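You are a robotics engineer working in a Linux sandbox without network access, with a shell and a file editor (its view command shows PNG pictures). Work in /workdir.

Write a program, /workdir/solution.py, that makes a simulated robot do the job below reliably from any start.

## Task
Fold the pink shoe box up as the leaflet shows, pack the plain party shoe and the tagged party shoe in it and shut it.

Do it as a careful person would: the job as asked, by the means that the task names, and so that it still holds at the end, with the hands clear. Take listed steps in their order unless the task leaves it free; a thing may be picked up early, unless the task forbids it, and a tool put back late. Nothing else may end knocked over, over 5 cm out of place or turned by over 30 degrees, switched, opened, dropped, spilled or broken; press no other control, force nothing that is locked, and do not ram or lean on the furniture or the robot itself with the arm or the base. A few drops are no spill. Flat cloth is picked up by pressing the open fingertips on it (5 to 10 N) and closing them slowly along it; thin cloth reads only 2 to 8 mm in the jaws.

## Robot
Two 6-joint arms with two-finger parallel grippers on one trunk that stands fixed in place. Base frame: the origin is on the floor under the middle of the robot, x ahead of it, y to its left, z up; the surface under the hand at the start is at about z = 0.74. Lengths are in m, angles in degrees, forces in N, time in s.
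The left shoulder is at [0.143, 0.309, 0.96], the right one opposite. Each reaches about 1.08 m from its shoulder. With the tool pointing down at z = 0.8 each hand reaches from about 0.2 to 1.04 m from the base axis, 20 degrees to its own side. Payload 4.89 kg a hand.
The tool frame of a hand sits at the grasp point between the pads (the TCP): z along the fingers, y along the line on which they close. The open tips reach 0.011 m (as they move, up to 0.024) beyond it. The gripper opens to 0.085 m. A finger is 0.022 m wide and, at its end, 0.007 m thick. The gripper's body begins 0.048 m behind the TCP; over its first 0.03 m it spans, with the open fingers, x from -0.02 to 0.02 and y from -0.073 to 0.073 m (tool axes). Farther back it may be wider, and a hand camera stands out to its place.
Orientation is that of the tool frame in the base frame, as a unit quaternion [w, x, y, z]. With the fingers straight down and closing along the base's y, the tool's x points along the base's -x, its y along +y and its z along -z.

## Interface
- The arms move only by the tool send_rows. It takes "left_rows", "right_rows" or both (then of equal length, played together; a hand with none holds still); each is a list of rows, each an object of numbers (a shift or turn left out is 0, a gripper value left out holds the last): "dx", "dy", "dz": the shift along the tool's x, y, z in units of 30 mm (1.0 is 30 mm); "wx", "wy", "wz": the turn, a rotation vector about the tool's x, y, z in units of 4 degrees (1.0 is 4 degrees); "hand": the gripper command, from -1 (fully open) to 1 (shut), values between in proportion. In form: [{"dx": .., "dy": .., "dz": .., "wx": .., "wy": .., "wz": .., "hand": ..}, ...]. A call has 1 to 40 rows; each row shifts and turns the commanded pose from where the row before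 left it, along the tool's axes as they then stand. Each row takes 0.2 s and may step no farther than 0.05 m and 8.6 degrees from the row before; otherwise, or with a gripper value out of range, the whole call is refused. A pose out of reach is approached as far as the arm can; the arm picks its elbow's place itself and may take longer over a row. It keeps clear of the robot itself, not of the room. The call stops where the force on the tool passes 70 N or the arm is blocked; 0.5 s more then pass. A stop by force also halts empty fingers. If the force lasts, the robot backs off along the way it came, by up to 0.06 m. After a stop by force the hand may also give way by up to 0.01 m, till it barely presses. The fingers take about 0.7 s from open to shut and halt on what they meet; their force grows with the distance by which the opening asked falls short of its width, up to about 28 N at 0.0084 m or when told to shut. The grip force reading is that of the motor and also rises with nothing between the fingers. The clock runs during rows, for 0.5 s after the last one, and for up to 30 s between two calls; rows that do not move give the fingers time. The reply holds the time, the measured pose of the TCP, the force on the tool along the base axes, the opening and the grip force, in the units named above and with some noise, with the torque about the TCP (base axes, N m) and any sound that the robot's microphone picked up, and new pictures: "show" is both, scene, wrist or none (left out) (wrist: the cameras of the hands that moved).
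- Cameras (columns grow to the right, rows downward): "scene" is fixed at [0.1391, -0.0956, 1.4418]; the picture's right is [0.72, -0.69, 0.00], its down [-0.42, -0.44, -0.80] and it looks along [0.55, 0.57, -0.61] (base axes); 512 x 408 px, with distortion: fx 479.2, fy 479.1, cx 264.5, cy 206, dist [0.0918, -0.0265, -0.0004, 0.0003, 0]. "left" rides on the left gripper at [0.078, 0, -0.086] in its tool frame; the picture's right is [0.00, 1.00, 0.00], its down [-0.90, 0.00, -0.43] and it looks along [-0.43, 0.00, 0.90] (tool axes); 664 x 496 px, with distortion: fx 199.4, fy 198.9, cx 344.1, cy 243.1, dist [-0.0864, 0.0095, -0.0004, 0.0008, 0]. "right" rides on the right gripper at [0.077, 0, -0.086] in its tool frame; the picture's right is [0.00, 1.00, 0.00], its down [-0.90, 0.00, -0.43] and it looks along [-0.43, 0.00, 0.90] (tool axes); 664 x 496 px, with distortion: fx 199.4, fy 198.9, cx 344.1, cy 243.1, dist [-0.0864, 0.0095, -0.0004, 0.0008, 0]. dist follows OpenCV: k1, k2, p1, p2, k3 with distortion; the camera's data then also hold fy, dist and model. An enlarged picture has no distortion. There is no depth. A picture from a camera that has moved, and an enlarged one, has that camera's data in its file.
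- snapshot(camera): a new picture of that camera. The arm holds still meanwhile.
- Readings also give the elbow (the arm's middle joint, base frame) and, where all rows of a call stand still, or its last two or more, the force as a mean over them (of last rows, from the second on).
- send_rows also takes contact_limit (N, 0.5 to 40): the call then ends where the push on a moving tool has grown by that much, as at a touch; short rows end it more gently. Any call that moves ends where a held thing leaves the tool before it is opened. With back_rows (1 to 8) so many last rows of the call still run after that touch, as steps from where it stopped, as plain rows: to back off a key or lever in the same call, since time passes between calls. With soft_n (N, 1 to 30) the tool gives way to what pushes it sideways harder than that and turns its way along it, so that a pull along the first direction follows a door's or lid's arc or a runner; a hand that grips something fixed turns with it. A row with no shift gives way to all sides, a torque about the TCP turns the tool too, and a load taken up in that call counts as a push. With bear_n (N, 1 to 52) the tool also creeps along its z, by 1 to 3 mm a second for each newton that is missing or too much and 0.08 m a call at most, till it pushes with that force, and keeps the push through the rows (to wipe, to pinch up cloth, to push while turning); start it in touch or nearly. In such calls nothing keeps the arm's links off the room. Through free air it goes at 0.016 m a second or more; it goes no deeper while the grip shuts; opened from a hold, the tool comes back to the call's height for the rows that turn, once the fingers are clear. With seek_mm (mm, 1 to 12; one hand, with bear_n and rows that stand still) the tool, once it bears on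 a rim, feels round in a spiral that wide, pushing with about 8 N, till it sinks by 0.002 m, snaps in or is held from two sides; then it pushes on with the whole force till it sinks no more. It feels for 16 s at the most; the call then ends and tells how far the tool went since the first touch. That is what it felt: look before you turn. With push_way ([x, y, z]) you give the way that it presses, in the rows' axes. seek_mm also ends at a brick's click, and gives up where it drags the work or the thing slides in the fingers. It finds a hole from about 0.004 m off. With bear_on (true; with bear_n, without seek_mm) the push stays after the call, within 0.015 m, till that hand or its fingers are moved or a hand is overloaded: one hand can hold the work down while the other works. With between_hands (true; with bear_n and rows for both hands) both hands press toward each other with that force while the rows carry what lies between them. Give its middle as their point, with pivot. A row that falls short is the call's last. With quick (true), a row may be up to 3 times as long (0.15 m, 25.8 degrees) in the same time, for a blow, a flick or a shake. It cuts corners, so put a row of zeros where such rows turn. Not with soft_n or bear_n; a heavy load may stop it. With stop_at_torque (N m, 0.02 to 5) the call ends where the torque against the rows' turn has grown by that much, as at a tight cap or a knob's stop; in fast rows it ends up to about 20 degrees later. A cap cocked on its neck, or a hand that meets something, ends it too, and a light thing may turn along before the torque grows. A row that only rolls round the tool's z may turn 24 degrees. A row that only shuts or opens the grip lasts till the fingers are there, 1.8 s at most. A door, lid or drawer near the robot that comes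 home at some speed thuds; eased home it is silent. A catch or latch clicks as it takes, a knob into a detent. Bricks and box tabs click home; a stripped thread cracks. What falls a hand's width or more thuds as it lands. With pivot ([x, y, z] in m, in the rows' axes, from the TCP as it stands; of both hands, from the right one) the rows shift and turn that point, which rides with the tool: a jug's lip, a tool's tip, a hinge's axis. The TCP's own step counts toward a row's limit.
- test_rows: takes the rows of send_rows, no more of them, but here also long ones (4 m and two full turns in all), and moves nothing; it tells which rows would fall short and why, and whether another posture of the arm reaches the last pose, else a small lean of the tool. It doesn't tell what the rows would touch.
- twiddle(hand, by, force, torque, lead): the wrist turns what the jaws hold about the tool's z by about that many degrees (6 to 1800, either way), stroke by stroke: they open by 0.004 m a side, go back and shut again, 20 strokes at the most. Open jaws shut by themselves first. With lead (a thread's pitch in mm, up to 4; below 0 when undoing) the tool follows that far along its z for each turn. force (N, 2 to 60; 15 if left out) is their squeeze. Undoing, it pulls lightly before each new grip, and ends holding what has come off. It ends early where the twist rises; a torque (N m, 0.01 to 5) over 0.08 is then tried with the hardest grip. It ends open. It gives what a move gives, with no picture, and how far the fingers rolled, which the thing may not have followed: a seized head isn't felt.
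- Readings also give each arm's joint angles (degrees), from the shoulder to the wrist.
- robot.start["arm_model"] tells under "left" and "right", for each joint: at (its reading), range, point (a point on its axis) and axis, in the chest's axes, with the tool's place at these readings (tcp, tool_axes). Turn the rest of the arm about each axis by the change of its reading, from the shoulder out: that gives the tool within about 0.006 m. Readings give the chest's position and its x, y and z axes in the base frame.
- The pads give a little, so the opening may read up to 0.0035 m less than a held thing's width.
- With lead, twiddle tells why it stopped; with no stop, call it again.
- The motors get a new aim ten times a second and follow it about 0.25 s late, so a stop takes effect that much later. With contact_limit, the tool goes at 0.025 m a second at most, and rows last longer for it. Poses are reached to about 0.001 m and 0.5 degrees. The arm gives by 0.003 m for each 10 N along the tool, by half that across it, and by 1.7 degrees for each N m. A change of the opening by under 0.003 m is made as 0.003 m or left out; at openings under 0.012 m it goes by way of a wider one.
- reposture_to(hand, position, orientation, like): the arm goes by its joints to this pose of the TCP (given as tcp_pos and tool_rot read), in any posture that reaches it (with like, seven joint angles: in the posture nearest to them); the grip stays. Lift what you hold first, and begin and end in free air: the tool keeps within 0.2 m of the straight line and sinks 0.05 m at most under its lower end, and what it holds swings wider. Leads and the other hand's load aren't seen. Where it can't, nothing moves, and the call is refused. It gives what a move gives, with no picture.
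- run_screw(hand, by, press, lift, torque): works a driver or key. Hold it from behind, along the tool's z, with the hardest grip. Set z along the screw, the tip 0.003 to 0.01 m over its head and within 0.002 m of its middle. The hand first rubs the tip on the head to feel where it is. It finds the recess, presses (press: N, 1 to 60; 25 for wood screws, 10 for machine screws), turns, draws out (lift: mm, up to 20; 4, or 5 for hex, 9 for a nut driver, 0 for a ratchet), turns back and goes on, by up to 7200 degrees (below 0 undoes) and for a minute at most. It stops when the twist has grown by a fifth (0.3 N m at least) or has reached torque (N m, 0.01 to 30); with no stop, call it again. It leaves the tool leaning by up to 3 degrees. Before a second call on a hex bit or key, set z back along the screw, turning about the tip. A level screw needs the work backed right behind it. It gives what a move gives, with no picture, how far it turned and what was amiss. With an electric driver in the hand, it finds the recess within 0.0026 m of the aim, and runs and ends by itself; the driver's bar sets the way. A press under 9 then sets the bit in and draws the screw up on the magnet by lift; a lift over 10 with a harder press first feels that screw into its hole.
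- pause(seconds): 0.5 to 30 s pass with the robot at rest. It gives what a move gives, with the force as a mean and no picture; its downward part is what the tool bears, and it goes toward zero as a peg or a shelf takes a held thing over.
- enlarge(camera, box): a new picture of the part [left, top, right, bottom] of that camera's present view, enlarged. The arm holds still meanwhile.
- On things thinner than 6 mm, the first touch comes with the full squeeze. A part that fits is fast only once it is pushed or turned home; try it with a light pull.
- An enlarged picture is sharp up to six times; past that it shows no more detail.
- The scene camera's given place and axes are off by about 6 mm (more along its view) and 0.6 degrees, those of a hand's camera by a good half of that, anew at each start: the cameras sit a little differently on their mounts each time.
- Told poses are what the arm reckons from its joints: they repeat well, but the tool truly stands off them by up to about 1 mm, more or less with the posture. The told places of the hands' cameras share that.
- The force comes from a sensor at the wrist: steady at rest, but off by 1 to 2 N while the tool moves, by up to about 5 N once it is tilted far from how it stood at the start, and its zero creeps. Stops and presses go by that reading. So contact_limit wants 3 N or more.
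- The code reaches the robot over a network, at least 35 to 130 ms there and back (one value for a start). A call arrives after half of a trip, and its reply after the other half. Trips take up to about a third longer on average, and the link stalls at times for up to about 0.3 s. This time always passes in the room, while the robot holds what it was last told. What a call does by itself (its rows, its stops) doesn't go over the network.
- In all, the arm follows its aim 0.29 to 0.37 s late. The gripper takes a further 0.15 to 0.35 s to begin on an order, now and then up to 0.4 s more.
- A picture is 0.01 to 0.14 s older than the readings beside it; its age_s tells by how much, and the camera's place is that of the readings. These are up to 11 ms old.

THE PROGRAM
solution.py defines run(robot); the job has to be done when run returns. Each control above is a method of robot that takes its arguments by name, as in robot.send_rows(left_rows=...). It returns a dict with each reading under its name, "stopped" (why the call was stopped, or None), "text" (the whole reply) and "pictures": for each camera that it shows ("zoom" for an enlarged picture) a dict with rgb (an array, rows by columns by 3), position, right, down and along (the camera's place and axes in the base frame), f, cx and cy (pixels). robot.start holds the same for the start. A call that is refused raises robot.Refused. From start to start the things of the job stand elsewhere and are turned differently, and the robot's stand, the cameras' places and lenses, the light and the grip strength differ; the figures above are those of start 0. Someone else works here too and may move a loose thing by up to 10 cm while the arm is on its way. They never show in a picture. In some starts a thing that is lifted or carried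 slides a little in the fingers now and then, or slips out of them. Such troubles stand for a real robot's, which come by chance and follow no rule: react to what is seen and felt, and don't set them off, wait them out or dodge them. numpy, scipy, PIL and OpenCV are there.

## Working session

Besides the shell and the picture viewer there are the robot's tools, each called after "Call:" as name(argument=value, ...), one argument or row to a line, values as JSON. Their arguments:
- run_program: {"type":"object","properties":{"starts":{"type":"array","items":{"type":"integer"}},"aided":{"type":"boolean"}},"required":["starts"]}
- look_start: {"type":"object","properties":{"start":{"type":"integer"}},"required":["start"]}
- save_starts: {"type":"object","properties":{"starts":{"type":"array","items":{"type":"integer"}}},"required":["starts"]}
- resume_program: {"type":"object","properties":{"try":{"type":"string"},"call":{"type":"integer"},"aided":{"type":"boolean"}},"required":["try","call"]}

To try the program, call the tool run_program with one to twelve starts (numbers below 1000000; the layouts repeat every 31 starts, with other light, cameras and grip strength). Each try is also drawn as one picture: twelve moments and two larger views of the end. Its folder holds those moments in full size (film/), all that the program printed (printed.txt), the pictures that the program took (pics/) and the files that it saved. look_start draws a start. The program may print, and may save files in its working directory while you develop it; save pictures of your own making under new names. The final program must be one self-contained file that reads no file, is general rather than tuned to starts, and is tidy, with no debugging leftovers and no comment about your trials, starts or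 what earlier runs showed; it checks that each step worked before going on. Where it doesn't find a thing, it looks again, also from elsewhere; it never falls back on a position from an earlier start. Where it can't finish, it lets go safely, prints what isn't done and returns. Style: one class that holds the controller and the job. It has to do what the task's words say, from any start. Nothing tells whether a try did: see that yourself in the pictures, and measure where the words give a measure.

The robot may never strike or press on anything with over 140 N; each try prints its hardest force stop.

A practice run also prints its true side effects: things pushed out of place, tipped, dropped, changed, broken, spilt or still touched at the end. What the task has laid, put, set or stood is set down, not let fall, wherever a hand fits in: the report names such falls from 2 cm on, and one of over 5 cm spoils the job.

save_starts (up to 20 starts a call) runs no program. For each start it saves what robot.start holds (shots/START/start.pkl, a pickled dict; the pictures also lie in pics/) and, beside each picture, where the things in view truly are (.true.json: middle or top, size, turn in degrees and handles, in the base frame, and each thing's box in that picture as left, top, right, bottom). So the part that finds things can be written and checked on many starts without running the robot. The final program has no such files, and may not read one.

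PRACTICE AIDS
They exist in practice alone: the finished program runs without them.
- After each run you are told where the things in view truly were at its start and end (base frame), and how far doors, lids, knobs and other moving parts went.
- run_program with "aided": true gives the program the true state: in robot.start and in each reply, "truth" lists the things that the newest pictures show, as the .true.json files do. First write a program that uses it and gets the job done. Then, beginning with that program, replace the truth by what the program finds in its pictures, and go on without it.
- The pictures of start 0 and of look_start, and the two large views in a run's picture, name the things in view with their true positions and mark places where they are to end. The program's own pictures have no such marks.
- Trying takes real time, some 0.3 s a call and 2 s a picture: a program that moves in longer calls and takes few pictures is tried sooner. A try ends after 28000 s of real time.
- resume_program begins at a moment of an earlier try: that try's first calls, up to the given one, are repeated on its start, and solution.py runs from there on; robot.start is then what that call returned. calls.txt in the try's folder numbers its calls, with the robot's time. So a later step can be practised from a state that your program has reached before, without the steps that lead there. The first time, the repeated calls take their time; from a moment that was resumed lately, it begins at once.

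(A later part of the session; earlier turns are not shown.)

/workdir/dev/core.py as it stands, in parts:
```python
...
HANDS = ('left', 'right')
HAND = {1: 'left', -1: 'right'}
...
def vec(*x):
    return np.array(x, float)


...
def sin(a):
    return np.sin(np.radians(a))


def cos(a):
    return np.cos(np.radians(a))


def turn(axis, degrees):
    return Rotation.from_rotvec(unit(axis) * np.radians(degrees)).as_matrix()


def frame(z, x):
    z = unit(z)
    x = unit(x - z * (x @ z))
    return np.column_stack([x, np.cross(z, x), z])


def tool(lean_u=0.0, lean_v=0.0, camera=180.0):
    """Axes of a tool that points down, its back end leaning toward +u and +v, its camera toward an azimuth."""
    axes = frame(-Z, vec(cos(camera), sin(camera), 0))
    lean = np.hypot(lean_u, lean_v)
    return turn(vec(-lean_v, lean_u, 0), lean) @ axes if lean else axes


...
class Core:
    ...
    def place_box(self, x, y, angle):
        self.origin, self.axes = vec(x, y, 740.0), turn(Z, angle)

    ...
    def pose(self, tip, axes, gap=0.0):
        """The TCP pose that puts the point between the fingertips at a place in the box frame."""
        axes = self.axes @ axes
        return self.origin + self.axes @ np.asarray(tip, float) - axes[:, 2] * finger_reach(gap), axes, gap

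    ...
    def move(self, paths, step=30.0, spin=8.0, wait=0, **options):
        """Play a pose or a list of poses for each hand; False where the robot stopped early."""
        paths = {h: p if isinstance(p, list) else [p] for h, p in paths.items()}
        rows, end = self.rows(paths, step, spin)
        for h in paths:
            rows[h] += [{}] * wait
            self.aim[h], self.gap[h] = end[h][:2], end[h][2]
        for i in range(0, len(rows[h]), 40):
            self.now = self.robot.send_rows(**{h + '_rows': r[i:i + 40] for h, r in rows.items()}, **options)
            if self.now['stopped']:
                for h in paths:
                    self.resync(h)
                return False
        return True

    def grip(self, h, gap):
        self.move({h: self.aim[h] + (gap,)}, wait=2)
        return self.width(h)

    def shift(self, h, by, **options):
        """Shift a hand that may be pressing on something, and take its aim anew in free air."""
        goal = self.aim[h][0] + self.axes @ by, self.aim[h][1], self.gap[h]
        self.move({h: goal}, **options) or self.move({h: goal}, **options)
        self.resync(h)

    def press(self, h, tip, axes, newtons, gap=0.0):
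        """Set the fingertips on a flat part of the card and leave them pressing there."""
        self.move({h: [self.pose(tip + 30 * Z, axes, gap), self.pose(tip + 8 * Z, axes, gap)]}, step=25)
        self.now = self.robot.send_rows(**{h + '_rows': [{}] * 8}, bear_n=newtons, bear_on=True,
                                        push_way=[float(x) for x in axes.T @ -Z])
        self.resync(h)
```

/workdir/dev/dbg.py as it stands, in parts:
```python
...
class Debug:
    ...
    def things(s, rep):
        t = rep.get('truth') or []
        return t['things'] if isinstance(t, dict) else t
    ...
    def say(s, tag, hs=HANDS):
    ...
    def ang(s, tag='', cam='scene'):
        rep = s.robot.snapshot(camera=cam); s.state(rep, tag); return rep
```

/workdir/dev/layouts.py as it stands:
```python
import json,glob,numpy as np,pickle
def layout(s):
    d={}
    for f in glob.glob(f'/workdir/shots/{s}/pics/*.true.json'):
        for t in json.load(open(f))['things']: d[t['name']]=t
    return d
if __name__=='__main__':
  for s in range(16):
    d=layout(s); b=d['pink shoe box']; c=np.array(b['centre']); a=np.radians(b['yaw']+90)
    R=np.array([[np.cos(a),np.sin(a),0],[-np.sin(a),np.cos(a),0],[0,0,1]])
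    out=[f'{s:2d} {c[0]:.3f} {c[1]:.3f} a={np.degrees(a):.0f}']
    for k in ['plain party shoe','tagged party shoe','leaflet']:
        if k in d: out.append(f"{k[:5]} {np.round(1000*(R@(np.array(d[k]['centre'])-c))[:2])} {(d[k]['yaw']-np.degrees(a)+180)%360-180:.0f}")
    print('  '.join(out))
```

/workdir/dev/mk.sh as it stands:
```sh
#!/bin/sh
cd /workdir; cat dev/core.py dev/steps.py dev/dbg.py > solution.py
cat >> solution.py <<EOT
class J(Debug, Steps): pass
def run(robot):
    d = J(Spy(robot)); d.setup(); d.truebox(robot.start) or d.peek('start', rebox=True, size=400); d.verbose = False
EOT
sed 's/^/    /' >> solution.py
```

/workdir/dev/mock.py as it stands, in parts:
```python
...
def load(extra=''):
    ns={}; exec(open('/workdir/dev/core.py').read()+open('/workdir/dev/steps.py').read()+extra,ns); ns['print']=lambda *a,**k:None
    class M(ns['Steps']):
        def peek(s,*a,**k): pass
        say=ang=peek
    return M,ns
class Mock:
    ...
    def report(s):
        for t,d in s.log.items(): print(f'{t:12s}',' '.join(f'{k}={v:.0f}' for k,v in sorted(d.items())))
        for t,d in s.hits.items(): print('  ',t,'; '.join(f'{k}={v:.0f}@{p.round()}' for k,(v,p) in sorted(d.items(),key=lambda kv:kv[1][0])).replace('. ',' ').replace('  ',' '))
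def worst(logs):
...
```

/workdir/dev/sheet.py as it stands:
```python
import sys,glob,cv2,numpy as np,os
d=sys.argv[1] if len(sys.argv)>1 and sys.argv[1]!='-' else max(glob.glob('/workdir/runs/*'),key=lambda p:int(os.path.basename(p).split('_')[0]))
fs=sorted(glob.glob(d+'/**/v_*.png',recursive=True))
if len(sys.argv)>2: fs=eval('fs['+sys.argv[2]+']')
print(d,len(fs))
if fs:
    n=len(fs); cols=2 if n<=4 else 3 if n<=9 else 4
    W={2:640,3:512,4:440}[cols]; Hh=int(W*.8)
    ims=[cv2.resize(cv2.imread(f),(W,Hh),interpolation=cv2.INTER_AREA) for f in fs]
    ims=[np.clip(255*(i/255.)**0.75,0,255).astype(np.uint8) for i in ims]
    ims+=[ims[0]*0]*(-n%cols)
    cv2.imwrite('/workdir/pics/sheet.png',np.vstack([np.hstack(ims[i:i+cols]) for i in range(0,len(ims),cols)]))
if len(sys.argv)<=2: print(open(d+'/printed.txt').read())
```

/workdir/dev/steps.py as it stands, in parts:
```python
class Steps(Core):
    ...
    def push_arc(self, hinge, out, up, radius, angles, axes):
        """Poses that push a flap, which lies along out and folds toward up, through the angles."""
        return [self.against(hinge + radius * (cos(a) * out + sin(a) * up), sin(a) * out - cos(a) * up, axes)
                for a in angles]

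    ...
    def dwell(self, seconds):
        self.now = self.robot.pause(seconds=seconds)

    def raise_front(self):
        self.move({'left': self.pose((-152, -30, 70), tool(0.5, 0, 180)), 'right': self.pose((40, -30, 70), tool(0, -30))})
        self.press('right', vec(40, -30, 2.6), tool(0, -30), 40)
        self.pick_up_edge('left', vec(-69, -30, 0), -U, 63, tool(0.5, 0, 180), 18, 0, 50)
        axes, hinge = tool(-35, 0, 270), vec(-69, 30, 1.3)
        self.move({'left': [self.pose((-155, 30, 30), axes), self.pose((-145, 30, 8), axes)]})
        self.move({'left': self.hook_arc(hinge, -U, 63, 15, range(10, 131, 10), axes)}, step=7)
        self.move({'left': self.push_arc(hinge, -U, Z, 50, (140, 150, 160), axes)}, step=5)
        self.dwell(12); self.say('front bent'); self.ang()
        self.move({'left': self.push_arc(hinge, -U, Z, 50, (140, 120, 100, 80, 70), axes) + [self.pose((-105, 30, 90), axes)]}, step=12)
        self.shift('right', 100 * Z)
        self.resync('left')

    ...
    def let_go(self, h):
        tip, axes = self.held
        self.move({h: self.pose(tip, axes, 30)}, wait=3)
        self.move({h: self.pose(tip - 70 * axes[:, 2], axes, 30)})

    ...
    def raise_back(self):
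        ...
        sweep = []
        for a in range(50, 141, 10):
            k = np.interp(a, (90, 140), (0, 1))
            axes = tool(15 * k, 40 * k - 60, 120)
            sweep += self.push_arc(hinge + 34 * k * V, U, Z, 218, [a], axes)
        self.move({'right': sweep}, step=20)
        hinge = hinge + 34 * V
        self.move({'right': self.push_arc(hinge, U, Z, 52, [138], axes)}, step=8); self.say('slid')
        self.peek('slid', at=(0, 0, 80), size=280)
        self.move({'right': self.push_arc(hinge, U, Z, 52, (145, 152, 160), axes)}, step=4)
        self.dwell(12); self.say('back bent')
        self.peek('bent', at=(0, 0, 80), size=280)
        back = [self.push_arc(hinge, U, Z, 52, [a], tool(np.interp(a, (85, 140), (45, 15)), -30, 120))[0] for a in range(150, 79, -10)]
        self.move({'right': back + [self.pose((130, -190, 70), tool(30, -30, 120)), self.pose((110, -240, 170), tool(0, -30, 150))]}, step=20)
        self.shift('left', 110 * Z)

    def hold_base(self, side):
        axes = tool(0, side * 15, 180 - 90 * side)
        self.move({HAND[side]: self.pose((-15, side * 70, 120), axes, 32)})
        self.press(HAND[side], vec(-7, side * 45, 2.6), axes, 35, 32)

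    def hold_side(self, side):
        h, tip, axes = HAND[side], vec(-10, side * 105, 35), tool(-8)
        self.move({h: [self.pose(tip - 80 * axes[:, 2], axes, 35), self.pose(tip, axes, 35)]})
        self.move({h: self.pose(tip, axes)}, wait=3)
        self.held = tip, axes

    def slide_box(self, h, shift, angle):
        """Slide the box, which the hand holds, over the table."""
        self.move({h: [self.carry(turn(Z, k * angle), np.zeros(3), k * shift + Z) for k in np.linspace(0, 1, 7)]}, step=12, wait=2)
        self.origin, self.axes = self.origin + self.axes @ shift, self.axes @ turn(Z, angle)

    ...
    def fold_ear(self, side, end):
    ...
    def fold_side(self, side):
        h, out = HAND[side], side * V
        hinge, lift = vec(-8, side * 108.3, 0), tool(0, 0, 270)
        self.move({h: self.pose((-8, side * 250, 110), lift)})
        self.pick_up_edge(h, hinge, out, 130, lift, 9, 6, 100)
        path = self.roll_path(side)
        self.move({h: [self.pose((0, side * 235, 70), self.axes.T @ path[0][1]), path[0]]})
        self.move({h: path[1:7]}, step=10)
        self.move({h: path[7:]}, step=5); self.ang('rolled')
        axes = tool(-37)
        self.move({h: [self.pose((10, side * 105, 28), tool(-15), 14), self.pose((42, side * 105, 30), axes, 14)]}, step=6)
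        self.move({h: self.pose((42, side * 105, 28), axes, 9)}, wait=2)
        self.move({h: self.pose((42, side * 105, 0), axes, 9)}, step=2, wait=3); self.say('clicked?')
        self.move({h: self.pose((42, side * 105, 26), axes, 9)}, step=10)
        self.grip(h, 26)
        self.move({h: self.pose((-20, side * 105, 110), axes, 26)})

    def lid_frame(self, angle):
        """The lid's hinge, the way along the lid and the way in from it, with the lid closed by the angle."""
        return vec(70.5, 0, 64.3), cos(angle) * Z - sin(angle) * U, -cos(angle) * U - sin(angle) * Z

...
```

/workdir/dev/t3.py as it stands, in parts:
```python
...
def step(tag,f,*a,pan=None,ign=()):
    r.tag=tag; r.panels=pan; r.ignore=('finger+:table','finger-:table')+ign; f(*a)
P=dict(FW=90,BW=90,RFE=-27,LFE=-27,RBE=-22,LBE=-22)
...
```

View /workdir/pics/sheet.png

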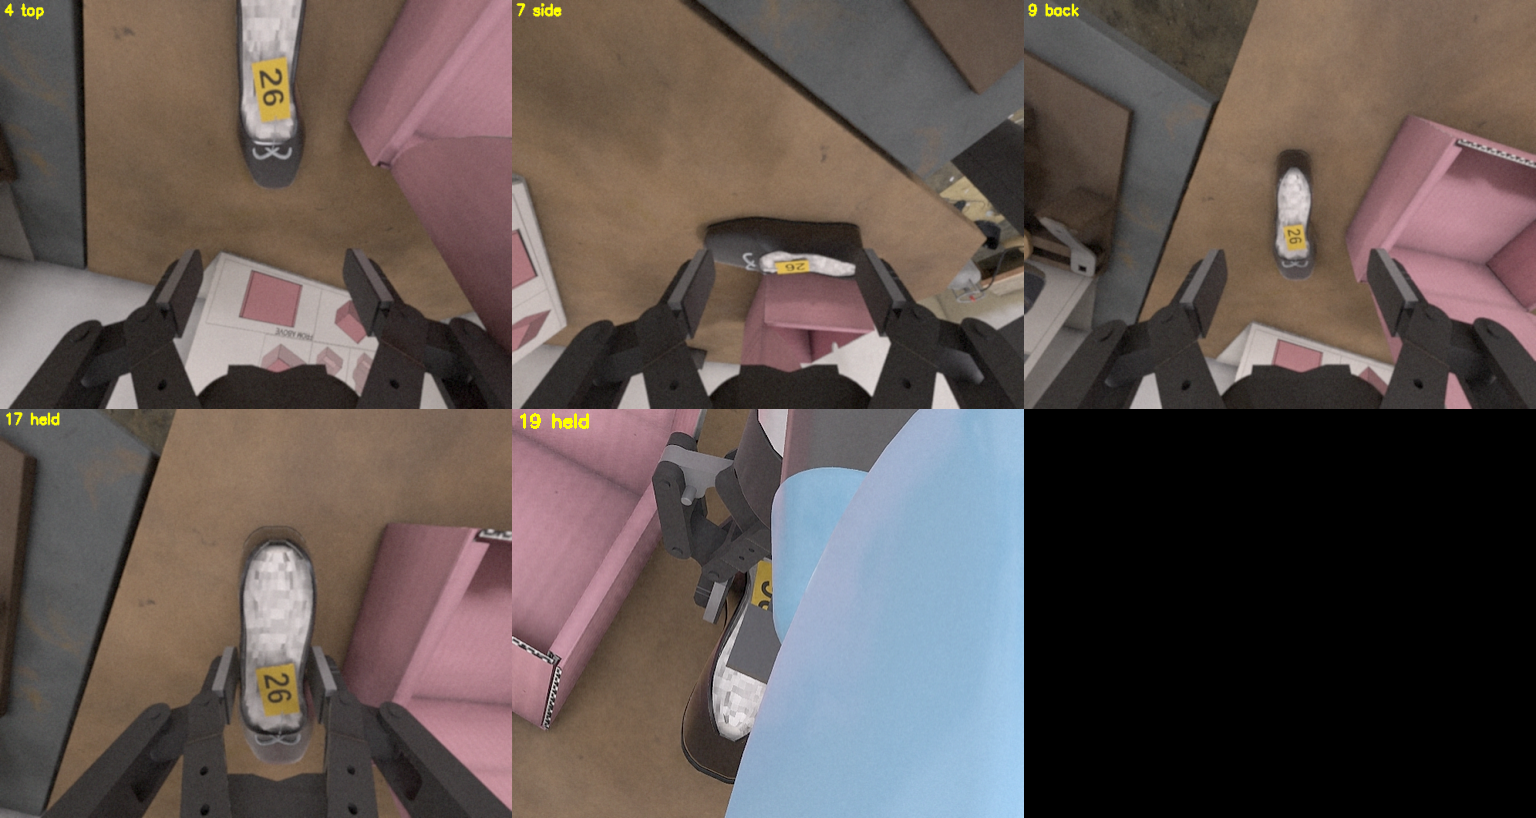

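```bash
cd /workdir; python3 - <<'EOF'
c=open('dev/core.py').read()
c=c.replace("""            if self.now['stopped']:
                for h in paths:""","""            if self.now['stopped'] or 'out of reach' in self.now['text']:
                for h in paths:""")
open('dev/core.py','w').write(c)
s=open('dev/steps.py').read()
a=s.index("    def lid_frame")
s=s[:a]+'''    def parked(self, side):
        return self.pose((-80, side * 200, 150), tool(0, side * 8, 180))

    def park(self, *sides):
        self.move({HAND[s]: self.parked(s) for s in sides})

    def fetch(self, side, place, heading, lean=0):
        """Take a shoe by its waist; returns its place and axes in the tool's frame."""
        h = HAND[side]
        shoe = turn(Z, heading)
        axes = shoe @ tool(-lean, 0, 180)
        tip = place - 8 * shoe[:, 0] + 18 * Z
        self.move({h: [self.pose(tip + 90 * Z - 40 * shoe[:, 0], axes, 80), self.pose(tip + 45 * Z, axes, 80), self.pose(tip, axes, 80)]})
        self.move({h: self.pose(tip, axes, 46)[:2] + (0,)}, wait=4)
        self.move({h: self.pose(tip + 85 * Z, axes, 46)[:2] + (0,)})
        self.say('fetched')

    def stow(self, side, u, height, lean=0):
        h = HAND[side]
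        shoe = turn(Z, -90 * side)
        axes = shoe @ tool(-lean, 0, 180)

        def at(u, v, z, gap=0):
            return self.pose(vec(u, v, z + 18) - 8 * shoe[:, 0], axes, 46)[:2] + (gap,)
        self.move({h: [at(-45, side * 150, 85), at(min(u, -12), 0, 85), at(u, 0, 60)]}, step=20)
        self.move({h: at(u, 0, 2.6 + height)}, step=8, wait=2); self.say('down')
        self.move({h: at(u, 0, 2.6 + height, 54)}, wait=3)
        self.move({h: [at(u, 0, 45, 54), at(min(u, -15), 0, 85, 54)]}, step=15)

    def push_back(self, side):
        h = HAND[side]
        self.move({h: [self.pose((-45, 0, 90), tool(-5, 0, 180)), self.pose((-48, 0, 20), tool(0, 0, 180))]})
        self.move({h: self.pose((7, 0, 20), tool(-10, 0, 180))}, step=5, wait=1); self.say('pushed')
        self.move({h: [self.pose((-5, 0, 22), tool(-10, 0, 180)), self.pose((-30, 0, 110), tool(-10, 0, 180))]})

    def fold_wings(self):
        def both(angles, gap=0.0, back=0.0, down=0.0):
            paths = {}
            for s, h in HAND.items():
                turns = [turn(Z, s * a) for a in angles]
                paths[h] = [self.pose(vec(71.5, s * 97, 146 - down) + r @ (s * 36 * V + back * vec(0, s * sin(20), cos(20))),
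                                      r @ tool(0, s * 20, 180 - 90 * s), gap) for r in turns]
            return paths
        self.move({h: self.pose((0, s * 190, 200), tool(0, s * 15, 180 - 60 * s), 50) for s, h in HAND.items()})
        self.move(both([0], 50, 60))
        self.move(both([0], 50), step=15)
        self.move(both([0]), wait=3)
        self.move(both(range(0, 101, 10), down=1), spin=5)
        self.dwell(4); self.say('wings'); self.peek('wings bent', at=(0, 0, 120), size=260)
        self.move(both(range(100, 54, -9)), spin=5)
        self.move(both([55], 35), wait=3)
        self.move(both([55], 35, 65))

    def fold_tuck(self):
        crease = vec(72, 0, 198.8)

        def at(angle, gap=0.0, reach=27, down=0.0, aside=0.0):
            tilt = turn(V, -angle)
            return self.pose(crease + reach * tilt @ Z - down * Z + aside * V, tilt @ tool(0, 0, 90), gap)
        self.move({'left': [self.pose((-10, 170, 230), tool(-10, 5, 120), 60), at(8, 60, aside=135), at(8, 60)]})
        self.move({'left': at(8)}, wait=3)
        self.move({'left': [at(a, down=1.5) for a in range(10, 101, 10)]}, spin=5)
        self.dwell(4); self.say('tuck'); self.peek('tuck bent', at=(0, 0, 120), size=260)
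        self.move({'left': [at(a, down=0.5) for a in range(100, 54, -9)]}, spin=5)
        self.move({'left': at(55, 40)}, wait=3)
        self.move({'left': [at(55, 40, 80), self.pose((-60, 120, 230), tool(-25, 5, 130))]})

    def lid_frame(self, angle):
        """The lid's hinge, the way along the lid and the way in from it, with the lid closed by the angle."""
        return vec(70.5, 0, 64.3), cos(angle) * Z - sin(angle) * U, -cos(angle) * U - sin(angle) * Z

    def enter_wings(self):
        def both(angles, lids=(0,), down=0.0):
            paths = {h: [] for h in HANDS}
            for s, h in HAND.items():
                for lid in lids:
                    hinge, up, inward = self.lid_frame(lid)
                    paths[h] += self.push_arc(hinge + 90 * up + 97 * s * V - down * Z, s * V, inward, 33, angles,
                                              tool(-8, s * 22, 180 - 90 * s))
            return paths
        start = both([30])
        self.move({h: (p + self.axes @ vec(-20, s * 40, 20), axes, 0) for s, h in HAND.items() for p, axes, _ in start[h]})
        self.move(both(range(30, 101, 10)), step=8, wait=1); self.say('wings in'); self.ang()
        for a0, a1 in ((0, 20), (20, 40), (40, 55)):
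            self.move(both([100], range(a0, a1 + 1, 5), 1.5), step=5, wait=1); self.say('lid'); self.ang()
        self.peek('entered', at=(0, 0, 80), size=220)
        self.move({h: [(self.aim[h][0] + self.axes @ vec(0, s * k, z), self.aim[h][1], 0) for k, z in ((12, 0), (70, 40))]
                   for s, h in HAND.items()}, step=8)
'''
open('dev/steps.py','w').write(s)
EOF
cat > dev/t7.py <<'EOF'
from mock import *
from multiprocessing import Pool
M,ns=load()
WALL=dict(zip(range(1,16),np.array([475,440,455,490,450,470,425,415,440,490,510,470,460,385,465])+10))
def one(n,pan=False):
    r=Mock(n); d=M(r); r.ctl=d; d.place_box(*r.c[:2],float(sys.argv[1])); L=layout(n)
    P=dict(FW=90,BW=89,RFE=90,LFE=90,RBE=90,LBE=90,ROW=90,RWT=90,RIW=90,LOW=90,LWT=90,LIW=90)
    def step(tag,f,*a,ign=()):
        r.tag=tag; r.panels=P if pan else None; r.ignore=('finger+:table','finger-:table')+ign; f(*a)
    def shoe(k):
        t=L[k+' party shoe']; return d.axes.T@(1000*vec(*t['centre'][:2],.74)-d.origin), t['yaw']-float(sys.argv[1])
    step('park',d.park,1,-1)
    step('fetchR',d.fetch,-1,*shoe('tagged')); step('stowR',d.stow,-1,-5,0); step('push',d.push_back,-1); step('push',d.park,-1)
    step('fetchL',d.fetch,1,*shoe('plain'),30); step('stowL',d.stow,1,-30,7,30); step('stowL',d.park,1)
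    step('wings',d.fold_wings,ign=('LLW','RLW')); P.update(LLW=55,RLW=55); step('park2',d.park,1,-1)
    step('tuck',d.fold_tuck,ign=(':T',)); P.update(T=55); step('park3',d.park,1)
    step('enter',d.enter_wings,ign=('LLW','RLW',':L',':T'))
    for t in r.log.values(): t['wallv']-=WALL[n]; t.pop('low')
    if pan: r.log={}; r.report()
    return n,r.log
with Pool(2) as p:
    if len(sys.argv)>2: x=p.apply_async(one,(10,True))
    worst(dict(p.map(one,range(1,16))))
    if len(sys.argv)>2: x.get()
EOF
cd dev; python3 -u t7.py -35 1
```

```text
park         arms=265(1) elb=26(11) errl=0(7) errr=0(11) j5=83(9) j6=115(14) leafu=225(3) wallv=-83(8)
fetchR       arms=298(7) elb=21(11) errr=0(11) j5=84(9) j6=97(7) leafu=272(3) wallv=-563(14)
stowR        arms=121(7) elb=26(11) errr=0(3) j5=90(2) j6=108(7) leafu=219(3) wallv=-359(14)
push         arms=92(13) elb=26(11) errr=0(5) j5=81(5) j6=107(14) leafu=66(14) wallv=-330(14)
fetchL       arms=155(12) elb=2(12) errl=219(1) j5=61(11) j6=98(11) leafu=267(12) wallv=28(11)
stowL        arms=168(12) elb=2(9) errl=176(1) j5=61(9) j6=41(14) leafu=217(12) wallv=6(11)
wings        arms=38(15) elb=2(9) errl=116(9) errr=0(1) j5=70(5) j6=51(14) leafu=90(11) wallv=-33(8)
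park2        arms=200(14) elb=26(11) errl=0(9) errr=0(15) j5=74(14) j6=114(14) leafu=-28(9) wallv=-83(8)
tuck         arms=102(1) elb=27(9) errl=0(10) j5=64(14) j6=59(14) leafu=3(11) wallv=-87(8)
park3        arms=238(11) elb=49(11) errl=0(14) j5=73(14) j6=97(14) leafu=-146(1) wallv=-83(8)
enter        arms=185(14) elb=17(11) errl=0(9) errr=0(11) j5=67(2) j6=44(14) leafu=65(15) wallv=-33(8)
   stowR r link:FW=5@[-5 -8 22.]; r link:L=5@[-5 -8 22.]
   push r link:FW=0@[-48  0 20.]; r finger+:FW=9@[-48  0 20.]; r finger-:FW=9@[-48  0 20.]
   stowL l link:FW=0@[-30  9 29.]; l finger-:FW=0@[-30  9 29.]
```

```bash
cd /workdir; cat > dev/t6.py <<'EOF'
from mock import *
from multiprocessing import Pool
M,ns=load()
WALL=dict(zip(range(1,16),np.array([475,440,455,490,450,470,425,415,440,490,510,470,460,385,465])+10))
def one(n):
    r=Mock(n); d=M(r); r.ctl=d; d.place_box(*r.c[:2],r.a)
    def step(tag,f,*a):
        r.tag=tag; f(*a)
    step('front',d.raise_front)
    d.place_box(*r.c[:2],float(sys.argv[1]))
    step('back',d.raise_back)
    step('hold',d.hold_base,1); step('RB',d.fold_ear,-1,1); step('RF',d.fold_ear,-1,-1); step('RS',d.fold_side,-1)
    step('up',d.shift,'left',120*Z); step('up',d.park,1)
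    want=d.axes.T@(vec(590,-20,740)-d.origin); sh=np.clip(want,(-50,-70,0),(20,float(sys.argv[3]),0))
    step('drag',d.hold_side,-1); step('drag',d.slide_box,'right',sh,float(sys.argv[2])-float(sys.argv[1])); step('drag',d.let_go,'right')
    step('up2',d.park,1)
    step('hold2',d.hold_base,-1); step('LB',d.fold_ear,1,1); step('LF',d.fold_ear,1,-1); step('LS',d.fold_side,1)
    step('up3',d.shift,'right',120*Z); step('up3',d.park,1,-1)
    step('wings',d.fold_wings); step('park2',d.park,1,-1); step('tuck',d.fold_tuck); step('park3',d.park,1); step('enter',d.enter_wings)
    for t in r.log.values(): t['wallv']-=WALL[n]; t.pop('low')
    return n,r.log
with Pool(2) as p: worst(dict(p.map(one,range(1,16))))
EOF
cd dev; time python3 t6.py -45 -22 -20
```

```text
front        arms=18(5) elb=22(11) errl=0(3) errr=0(5) j5=57(5) j6=72(1) leafu=231(3) wallv=-136(3)
back         arms=59(1) elb=16(11) errl=0(13) errr=0(13) j5=33(9) j6=39(14) leafu=313(4) wallv=-58(8)
hold         arms=274(14) elb=49(9) errl=0(9) j5=67(14) j6=46(14) leafu=32(11) wallv=-69(8)
RB           arms=52(1) elb=11(11) errr=0(13) j5=62(9) j6=100(14) leafu=160(14) wallv=-419(14)
RF           arms=56(1) elb=18(11) errr=0(15) j5=74(14) j6=92(15) leafu=8(14) wallv=-420(14)
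RS           arms=57(1) elb=1(11) errr=0(5) j5=53(11) j6=89(11) leafu=60(14) wallv=-424(14)
up           arms=82(14) elb=47(9) errl=0(11) j5=76(9) j6=48(14) leafu=21(11) wallv=-64(8)
drag         arms=177(14) elb=36(11) errr=0(14) j5=60(11) j6=92(15) leafu=54(11) wallv=-433(14)
up2          arms=194(1) elb=55(11) errl=0(9) j5=82(11) j6=133(14) leafu=-124(15) wallv=-80(8)
hold2        arms=193(14) elb=38(11) errr=0(9) j5=77(9) j6=113(9) leafu=76(11) wallv=-489(14)
LB           arms=52(7) elb=43(9) errl=0(2) j5=58(14) j6=57(14) leafu=95(11) wallv=7(9)
LF           arms=56(7) elb=33(11) errl=0(11) j5=66(14) j6=142(14) leafu=-23(11) wallv=-146(9)
LS           arms=38(7) elb=40(11) errl=0(11) j5=63(11) j6=80(11) leafu=27(11) wallv=-47(9)
up3          arms=83(7) elb=25(11) errl=0(14) errr=0(4) j5=77(9) j6=115(9) leafu=65(11) wallv=-142(9)
wings        arms=38(9) elb=26(11) errl=0(10) errr=0(2) j5=70(12) j6=66(14) leafu=138(11) wallv=-74(9)
park2        arms=200(11) elb=25(11) errl=0(9) errr=0(14) j5=76(14) j6=130(14) leafu=30(11) wallv=-142(9)
tuck         arms=102(1) elb=44(11) errl=0(1) j5=71(11) j6=74(14) leafu=19(11) wallv=-144(9)
park3        arms=238(11) elb=46(11) errl=0(14) j5=79(14) j6=116(14) leafu=-155(11) wallv=-142(9)
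enter        arms=185(14) elb=19(11) errl=0(11) errr=0(11) j5=67(15) j6=60(14) leafu=115(11) wallv=-82(9)
real	0m22.822s
user	0m42.415s
sys	0m0.099s
```

```bash
cd /workdir; python3 - <<'EOF'
s=open('dev/steps.py').read()
a=s.index("    def hold_base"); b=s.index("    def hold_side")
s=s[:a]+'''    def hold_base(self, side):
        axes = tool(0, side * 15, 180 - 90 * side)
        self.move({HAND[side]: self.pose((-40, side * 90, 120), axes, 40)})
        self.press(HAND[side], vec(-5, side * 45, 2.6), axes, 35, 40)

    def leave_base(self, side):
        self.shift(HAND[side], 25 * Z)
        self.shift(HAND[side], vec(-35, side * 40, 95))
        self.park(side)

'''+s[b:]
s=s.replace("""        self.move({h: self.pose((-20, side * 105, 110), axes, 26)})
""","""        self.move({h: self.pose((-20, side * 105, 110), axes, 26)})
        self.park(side)
""")
s=s.replace("""        self.move({h: [self.pose((10, side * 105, 28), tool(-15), 14), self.pose((42, side * 105, 30), axes, 14)]}, step=6)
""","")
s=s.replace("""        axes = tool(-37)
""","""        axes = tool(-37)
        for pose in (self.pose((10, side * 105, 28), tool(-15), 14), self.pose((42, side * 105, 30), axes, 14)):
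            self.move({h: pose}, step=6) or self.move({h: pose}, step=6)
""")
a=s.index("    def fetch"); b=s.index("    def stow")
s=s[:a]+'''    def fetch(self, side, place, heading, lean=0):
        h = HAND[side]
        shoe = turn(Z, heading)
        axes = shoe @ tool(-lean, 0, 180)
        tip = place - 8 * shoe[:, 0] + 18 * Z
        self.move({h: [self.pose(tip - 90 * axes[:, 2] + 20 * Z, axes, 80), self.pose(tip - 45 * axes[:, 2], axes, 80), self.pose(tip, axes, 80)]})
        self.move({h: self.pose(tip, axes, 46)[:2] + (0,)}, wait=4)
        self.say('fetched')
        if lean:
            axes, tip = tool(-lean), vec(-20, side * 200, 18)
            self.move({h: [self.pose(tip + 8 * Z, axes, 46)[:2] + (0,), self.pose(tip, axes, 46)[:2] + (0,)]}, step=15)
            self.grip(h, 80)
            self.move({h: self.pose(tip - 70 * axes[:, 2], axes, 80)})
            return self.fetch(side, vec(-12, side * 200, 0), 0)
        self.move({h: self.pose(tip + 85 * Z, axes, 46)[:2] + (0,)})

'''+s[b:]
s=s.replace("self.pose((-45, 0, 90), tool(-5, 0, 180)), self.pose((-48, 0, 20), tool(0, 0, 180))","self.pose((-42, 0, 90), tool(-3, 0, 180)), self.pose((-44, 0, 22), tool(0, 0, 180))")
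s=s.replace("self.peek('slid', at=(0, 0, 80), size=280)","pass").replace("self.peek('bent', at=(0, 0, 80), size=280)","pass").replace("self.say('front bent'); self.ang()","self.say('front bent')")
open('dev/steps.py','w').write(s)
EOF
dev/mk.sh <<'EOF'
def shoe(k):
    rep=d.ang()
    t=[t for t in d.things(rep) if t['name']==k+' party shoe'][0]
    a=t['yaw']-np.degrees(np.arctan2(d.axes[1,0],d.axes[0,0]))
    p=d.axes.T@(1000*vec(*t['centre'])-d.origin); print(k,p,a,t['tilt']); return p*(1,1,0),a
d.raise_front(); d.ang('front')
d.move({'left': d.pose((-110, 60, 130), tool(-5,0,150)), 'right': d.pose((20,-130,150),tool(0,-25,170))})
d.peek('front', rebox=True)
d.raise_back()
d.park(1); d.peek('back', rebox=True)
d.park(-1)
d.hold_base(1)
for e in (1,-1): d.fold_ear(-1,e)
d.peek('ears', rebox=True)
d.fold_side(-1); d.leave_base(1); d.peek('right', rebox=True)
d.hold_side(-1); d.slide_box('right', vec(-30,-60,0), 14); d.let_go('right'); d.park(1); d.peek('slid', rebox=True)
d.hold_base(-1)
for e in (1,-1): d.fold_ear(1,e)
d.peek('ears', rebox=True)
d.fold_side(1); d.leave_base(-1); d.peek('left', rebox=True)
d.fetch(-1,*shoe('tagged')); d.stow(-1,-5,0); d.push_back(-1); d.park(-1); shoe('tagged'); d.peek('one', rebox=True)
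d.fetch(1,*shoe('plain'),30); d.stow(1,-30,8); d.park(1); shoe('tagged'); shoe('plain'); d.peek('two', rebox=True)
EOF
```

```text
(no output)
```

Call:
run_program(
  starts=[10],
  aided=true,
)

```text
start 10: the program ran to its end; ended at 471 s after 162 calls; force stops 0; side effects: none; picture: runs/034_start10/film.png
truly, at the start (base frame, m): pink shoe box middle [0.659, -0.012, 0.741], turned -126.0 degrees; plain party shoe middle [0.974, 0.12, 0.76], turned -64.0 degrees; pink shoe box inside top [0.663, -0.014, 0.743], turned -126.0 degrees; tagged party shoe middle [0.6, -0.288, 0.76], turned -12.0 degrees; pink shoe box left front ear middle [0.657, 0.157, 0.741], turned to -0.0 degrees (shut 90.0, open 0.0); pink shoe box right back ear middle [0.661, -0.18, 0.741], turned to 0.0 degrees (shut 90.0, open 0.0); pink shoe box right lid wing middle [0.753, -0.227, 0.741], turned to 0.0 degrees (shut 90.0, open 0.0); pink shoe box left inner wall middle [0.781, 0.159, 0.741], turned to 0.0 degrees (shut 90.0, open 0.0); pink shoe box left wall top middle [0.761, 0.131, 0.741], turned to 0.0 degrees (shut 90.0, open 0.0); pink shoe box right inner wall middle [0.538, -0.182, 0.741], turned to 0.0 degrees (shut 90.0, open 0.0); pink shoe box right wall top middle [0.558, -0.154, 0.741], turned to 0.0 degrees (shut 90.0, open 0.0); pink shoe box left outer wall middle [0.741, 0.102, 0.741], turned to 0.0 degrees (shut 90.0, open 0.0); pink shoe box right outer wall middle [0.578, -0.126, 0.741], turned to 0.0 degrees (shut 90.0, open 0.0); pink shoe box front wall middle [0.578, 0.047, 0.741], turned to 0.0 degrees (shut 90.0, open 0.0); pink shoe box back wall middle [0.741, -0.07, 0.741], turned to -0.0 degrees (shut 90.0, open 0.0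); pink shoe box lid middle [0.822, -0.128, 0.741], turned to -0.0 degrees (shut 90.0, open 0.0)
truly, at the end (base frame, m): pink shoe box middle [0.484, -0.16, 0.741], turned -54.0 degrees; plain party shoe middle [0.57, -0.027, 0.76], turned -107.0 degrees; pink shoe box inside top [0.488, -0.158, 0.743], turned -54.0 degrees; tagged party shoe middle [0.509, -0.137, 0.763], turned 118.0 degrees; pink shoe box lid middle [0.54, -0.12, 0.872], turned to 1.1 degrees (shut 90.0, open 0.0); pink shoe box tuck flap middle [0.538, -0.121, 0.967], turned to 1.1 degrees (shut 90.0, open 0.0); pink shoe box front wall middle [0.426, -0.202, 0.773], turned to 84.7 degrees (shut 90.0, open 0.0); pink shoe box right lid wing middle [0.611, -0.218, 0.874], turned to -0.5 degrees (shut 90.0, open 0.0); pink shoe box right front ear middle [0.514, -0.271, 0.775], turned to 86.5 degrees (shut 90.0, open 0.0); pink shoe box back wall middle [0.54, -0.12, 0.773], turned to 89.8 degrees (shut 90.0, open 0.0); pink shoe box left lid wing middle [0.468, -0.023, 0.874], turned to 1.4 degrees (shut 90.0, open 0.0); pink shoe box right back ear middle [0.578, -0.225, 0.772], turned to 85.7 degrees (shut 90.0, open 0.0); pink shoe box left front ear middle [0.391, -0.1, 0.775], turned to 93.0 degrees (shut 90.0, open 0.0); pink shoe box left back ear middle [0.454, -0.053, 0.772], turned to 89.7 degrees (shut 90.0, open 0.0); pink shoe box right outer wall middle [0.566, -0.273, 0.744], turned to 4.5 degrees (shut 90.0, open 0.0); pink shoe box right wall top middle [0.587, -0.301, 0.747], turned to 7.2 degrees (shut 90.0, open 0.0)
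truly, parts that move: pink shoe box left front ear turns from 90 (shut) to 0 (open) degrees: -0 at the start, -55.6 to 157.5 on the way, 93 at the end; pink shoe box right back ear turns from 90 (shut) to 0 (open) degrees: 0 at the start, -33.7 to 151.1 on the way, 85.7 at the end; pink shoe box right lid wing turns from 90 (shut) to 0 (open) degrees: 0 at the start, -0.7 to 6.7 on the way, -0.5 at the end; pink shoe box left inner wall turns from 90 (shut) to 0 (open) degrees: 0 at the start, -1.6 to 9.2 on the way, -1 at the end; pink shoe box left wall top turns from 90 (shut) to 0 (open) degrees: 0 at the start, -0.6 to 9.2 on the way, 6.1 at the end; pink shoe box right inner wall turns from 90 (shut) to 0 (open) degrees: 0 at the start, -1.6 to 5.9 on the way, -0.9 at the end; pink shoe box right wall top turns from 90 (shut) to 0 (open) degrees: 0 at the start, 0 to 7.2 on the way, 7.2 at the end; pink shoe box left outer wall turns from 90 (shut) to 0 (open) degrees: 0 at the start, 0 to 3.9 on the way, 0 at the end
RUTH ears  box [1.  0.3 1. ] a0.0 t0 BW=76 FW=85 L=0 LBE=90 LFE=94 LIW=0 LOW=0 LWT=-0 RBE=86 RFE=87 ROW=4 RWT=7
[108] |l [ -7. 258.8 0.1] F[1.3 0.4 1.8] w0.0 STOP stopped in row 6 (left hand): the force on the tool changed by as much as was asked; the commanded pose now lies on the row's line, as far along as the tool got
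lifted 9.714874292428844 centre 0.39441806266154344
   TRUTH rolled  box [0. 0. 1.] a0.0 t0 BW=76 FW=85 LBE=90 LFE=94 LIW=-2 LLW=1 LOW=0 LWT=6 RBE=86 RFE=86 ROW=4 RWT=7
[122] clicked? |l [ 42.1 105. 9. ] F[-1.9 1.3 17.9] w8.4 err[-0.1 0.1 8.9] |r [ -2.5 -44.7 4.8] F[-2.7 -1.9 34.4] w40.7
[127] |r [ -4.1 -45.1 14.6] F[-0.2 -0.8 -0.2] w38.8 STOP stopped in row 1 (right hand): the held thing left the tool; the commanded pose is now the measured one
   TRUTH left  box [0. 0. 1.] a0.0 t0 LBE=90 LFE=94 LIW=-2 LLW=1 LOW=0 LWT=6 RBE=86 RFE=86 RIW=-1 RLW=-0 ROW=4 RWT=7
   TRUTH   box [0. 0. 1.] a0.0 t0 LBE=90 LFE=94 LIW=-2 LLW=1 LOW=0 LWT=6 RBE=86 RFE=86 RIW=-1 RLW=-0 ROW=4 RWT=7
tagged [  82.5 -250.8   20. ] 14.0 0
[134] fetched |l [-79.3 200.4 150.5] F[-0.1 0.6 0.5] w0.0 |r [ 74.2 -253.1 17.3] F[-0.8 -0.7 -0.1] w45.6
[137] down |l [-79.3 200.4 150.5] F[0.3 0.6 0.6] w0.0 |r [-5.7 -7.9 21. ] F[-0.3 -0.1 -0.3] w45.6
[141] pushed |l [-79.3 200.4 150.5] F[0.3 0.5 0.3] w0.0 |r [ 6.1 0.4 20.1] F[-1.7 -0.2 1.1] w0.0
   TRUTH   box [2.9 0.9 1. ] a0.0 t0 LBE=90 LFE=94 LIW=-2 LLW=1 LOW=0 LWT=6 RBE=86 RFE=86 RIW=-1 RLW=-0 ROW=5 RWT=7
tagged [37.   2.6 23. ] 81.0 0
   TRUTH one  box [2.9 0.9 1. ] a0.0 t0 LBE=90 LFE=94 LIW=-2 LLW=1 LOW=0 LWT=6 RBE=86 RFE=86 RIW=-1 RLW=-0 ROW=5 RWT=7
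   TRUTH   box [0. 0. 1.] a0.0 t0 LBE=90 LFE=94 LIW=-2 LLW=1 LOW=0 LWT=6 RBE=86 RFE=86 RIW=-1 RLW=-0 ROW=5 RWT=7
plain [306.2 261.4  20. ] -46.0 0
[148] fetched |l [300.6 267.6 16.3] F[-0. 2. 0.1] w41.6 |r [ -82.9 -200.5 150.4] F[ 0.5 0.2 -0.3] w0.0
[153] fetched |l [-20.3 200.5 17.7] F[-0.2 0.2 0.2] w44.8 |r [ -82.9 -200.5 150.4] F[-0.4 -0.2 -0.3] w0.0
[156] down |l [-29.7 8. 28.1] F[ 0.2 -0.5 1.6] w44.0 |r [ -82.9 -200.5 150.4] F[-0.4 -0. 0.3] w0.0
   TRUTH   box [ -73.3 -156.3    1. ] a54.0 t0 BW=90 FW=85 L=1 LBE=90 LFE=93 LLW=1 RBE=86 RFE=86 RLW=-0 ROW=4 RWT=7 TF=1
tagged [ -56.6 -126.7   23. ] 136.0 0
   TRUTH   box [ -73.3 -156.3    1. ] a54.0 t0 BW=90 FW=85 L=1 LBE=90 LFE=93 LLW=1 RBE=86 RFE=86 RLW=-0 ROW=4 RWT=7 TF=1
plain [-32.6  -3.2  20. ] -89.0 0
   TRUTH two  box [ -73.3 -156.3    1. ] a54.0 t0 BW=90 FW=85 L=1 LBE=90 LFE=93 LLW=1 RBE=86 RFE=86 RLW=-0 ROW=4 RWT=7 TF=1
```

```bash
cd /workdir; python3 dev/sheet.py - :; head -n 24 runs/034_start10/printed.txt | cut -c1-220
```

```text
/workdir/runs/034_start10 9
[3] pressed |r [ 40.8 -29.6 2.8] F[-3.8 -9.4 40.1] w0.0
[5] |l [-151.6 -29.6 0.1] F[-0.5 -0.7 1.7] w0.0 STOP stopped in row 6 (left hand): the force on the tool changed by as much as was asked; the commanded pose now lies on the row's line, as far along as the tool got
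lifted 17.254628154029508 centre -1.4857910130664607
[17] front bent |l [-24.3 30.7 23.5] F[-8.6 1.8 6.5] w0.0 err[-1.3 0.6 2.6] |r [ 43.1 -28.4 2.8] F[ 3.9 -3.3 39.8] w0.0 err[ 2.1 1.2 -0.1]
   TRUTH front  box [2.4 1.8 1. ] a0.0 t0 BW=0 FW=92 L=-0 LBE=0 LFE=-30 LOW=0 RBE=0 RFE=-30 RIW=-0 RLW=0 ROW=0 RWT=-0
   TRUTH front  box [2.4 1.8 1. ] a0.0 t0 BW=0 FW=92 LFE=-30 LIW=-0 LOW=0 LWT=-0 RBE=0 RFE=-30 RIW=-0 RLW=0 ROW=0 RWT=-0
[33] pressed |l [-14.9 -19.6 6. ] F[-4.5 -0.2 35.6] w0.0
[40] pressed |l [-10.7 205.8 6.9] F[-7.6 -4.5 34.8] w0.0
[42] slid |l [-10.5 205.9 6.8] F[-6.6 -3.8 34.5] w0.0 |r [ 33.2 -29.9 40.3] F[-0.4 -0.5 1.7] w0.0
[44] back bent |l [-10.4 206.1 6.9] F[-6.3 -3.1 34.1] w0.0 |r [ 23.7 -29.7 30. ] F[ 3.9 -3.2 10.9] w0.0 err[1.7 0.4 5.9]
   TRUTH back  box [-2.6  1.8  2. ] a1.0 t0 FW=91 LBE=-16 LFE=-28 LIW=1 LLW=1 LOW=0 LWT=-1 RBE=-16 RIW=-0 RLW=-1 ROW=0 RWT=-0
[52] pressed |l [-2.6 45.2 4.4] F[-4.8 -2.5 32.7] w40.7
   TRUTH ears  box [-0.6  0.8  1. ] a0.0 t0 BW=77 FW=86 LBE=-16 LFE=-28 LOW=0 LWT=-1 RBE=90 RFE=94 RIW=-0 RLW=-1 ROW=0 RWT=-0
[64] |r [ -8.9 -259.5 -0.1] F[ 0. -0.4 0.5] w0.0 STOP stopped in row 6 (right hand): the force on the tool changed by as much as was asked; the commanded pose now lies on the row's line, as far along as the tool got
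lifted 8.003982499982085 centre -0.494839968207998
   TRUTH rolled  box [-0.3  2.2  1. ] a0.0 t0 BW=77 FW=86 LBE=-16 LFE=-28 LOW=0 LWT=-1 RBE=90 RFE=94 RIW=-2 RLW=-1 ROW=3 RWT=6
[77] clicked? |l [ -2.4 46.6 -14.2] F[ 1.9 2. 14.8] w62.9 err[ -0.5 1. -22.7] |r [ 43. -104.6 8.9] F[ 0.1 -2.7 20.6] w7.6 err[0.7 0.4 8.7]
[82] |l [-3.4 45.4 2.9] F[-1.1 0.9 7.4] w42.4 STOP stopped in row 1 (left hand): the held thing left the tool; the commanded pose is now the measured one
   TRUTH right  box [0. 0. 1.] a0.0 t0 LBE=-16 LFE=-28 LIW=0 LLW=1 LOW=0 LWT=-1 RBE=86 RFE=92 RIW=-2 RLW=-1 ROW=4 RWT=6
   TRUTH slid  box [-5.9  4.1  1. ] a3.0 t0 BW=77 FW=86 L=1 LFE=-28 LIW=0 LWT=-1 RBE=86 RFE=87 RIW=-1 RLW=-1 ROW=4 RWT=7
[96] pressed |r [ -2.5 -44.9 5. ] F[-4.4 -3.3 33.9] w40.7
   TRUTH ears  box [1.  0.3 1. ] a0.0 t0 BW=76 FW=85 L=0 LBE=90 LFE=94 LIW=0 LOW=0 LWT=-0 RBE=86 RFE=87 ROW=4 RWT=7
[108] |l [ -7. 258.8 0.1] F[1.3 0.4 1.8] w0.0 STOP stopped in row 6 (left hand): the force on the tool changed by as much as was asked; the commanded pose now lies on the row's line, as far along as the tool got
lifted 9.714874292428844 centre 0.39441806266154344
```

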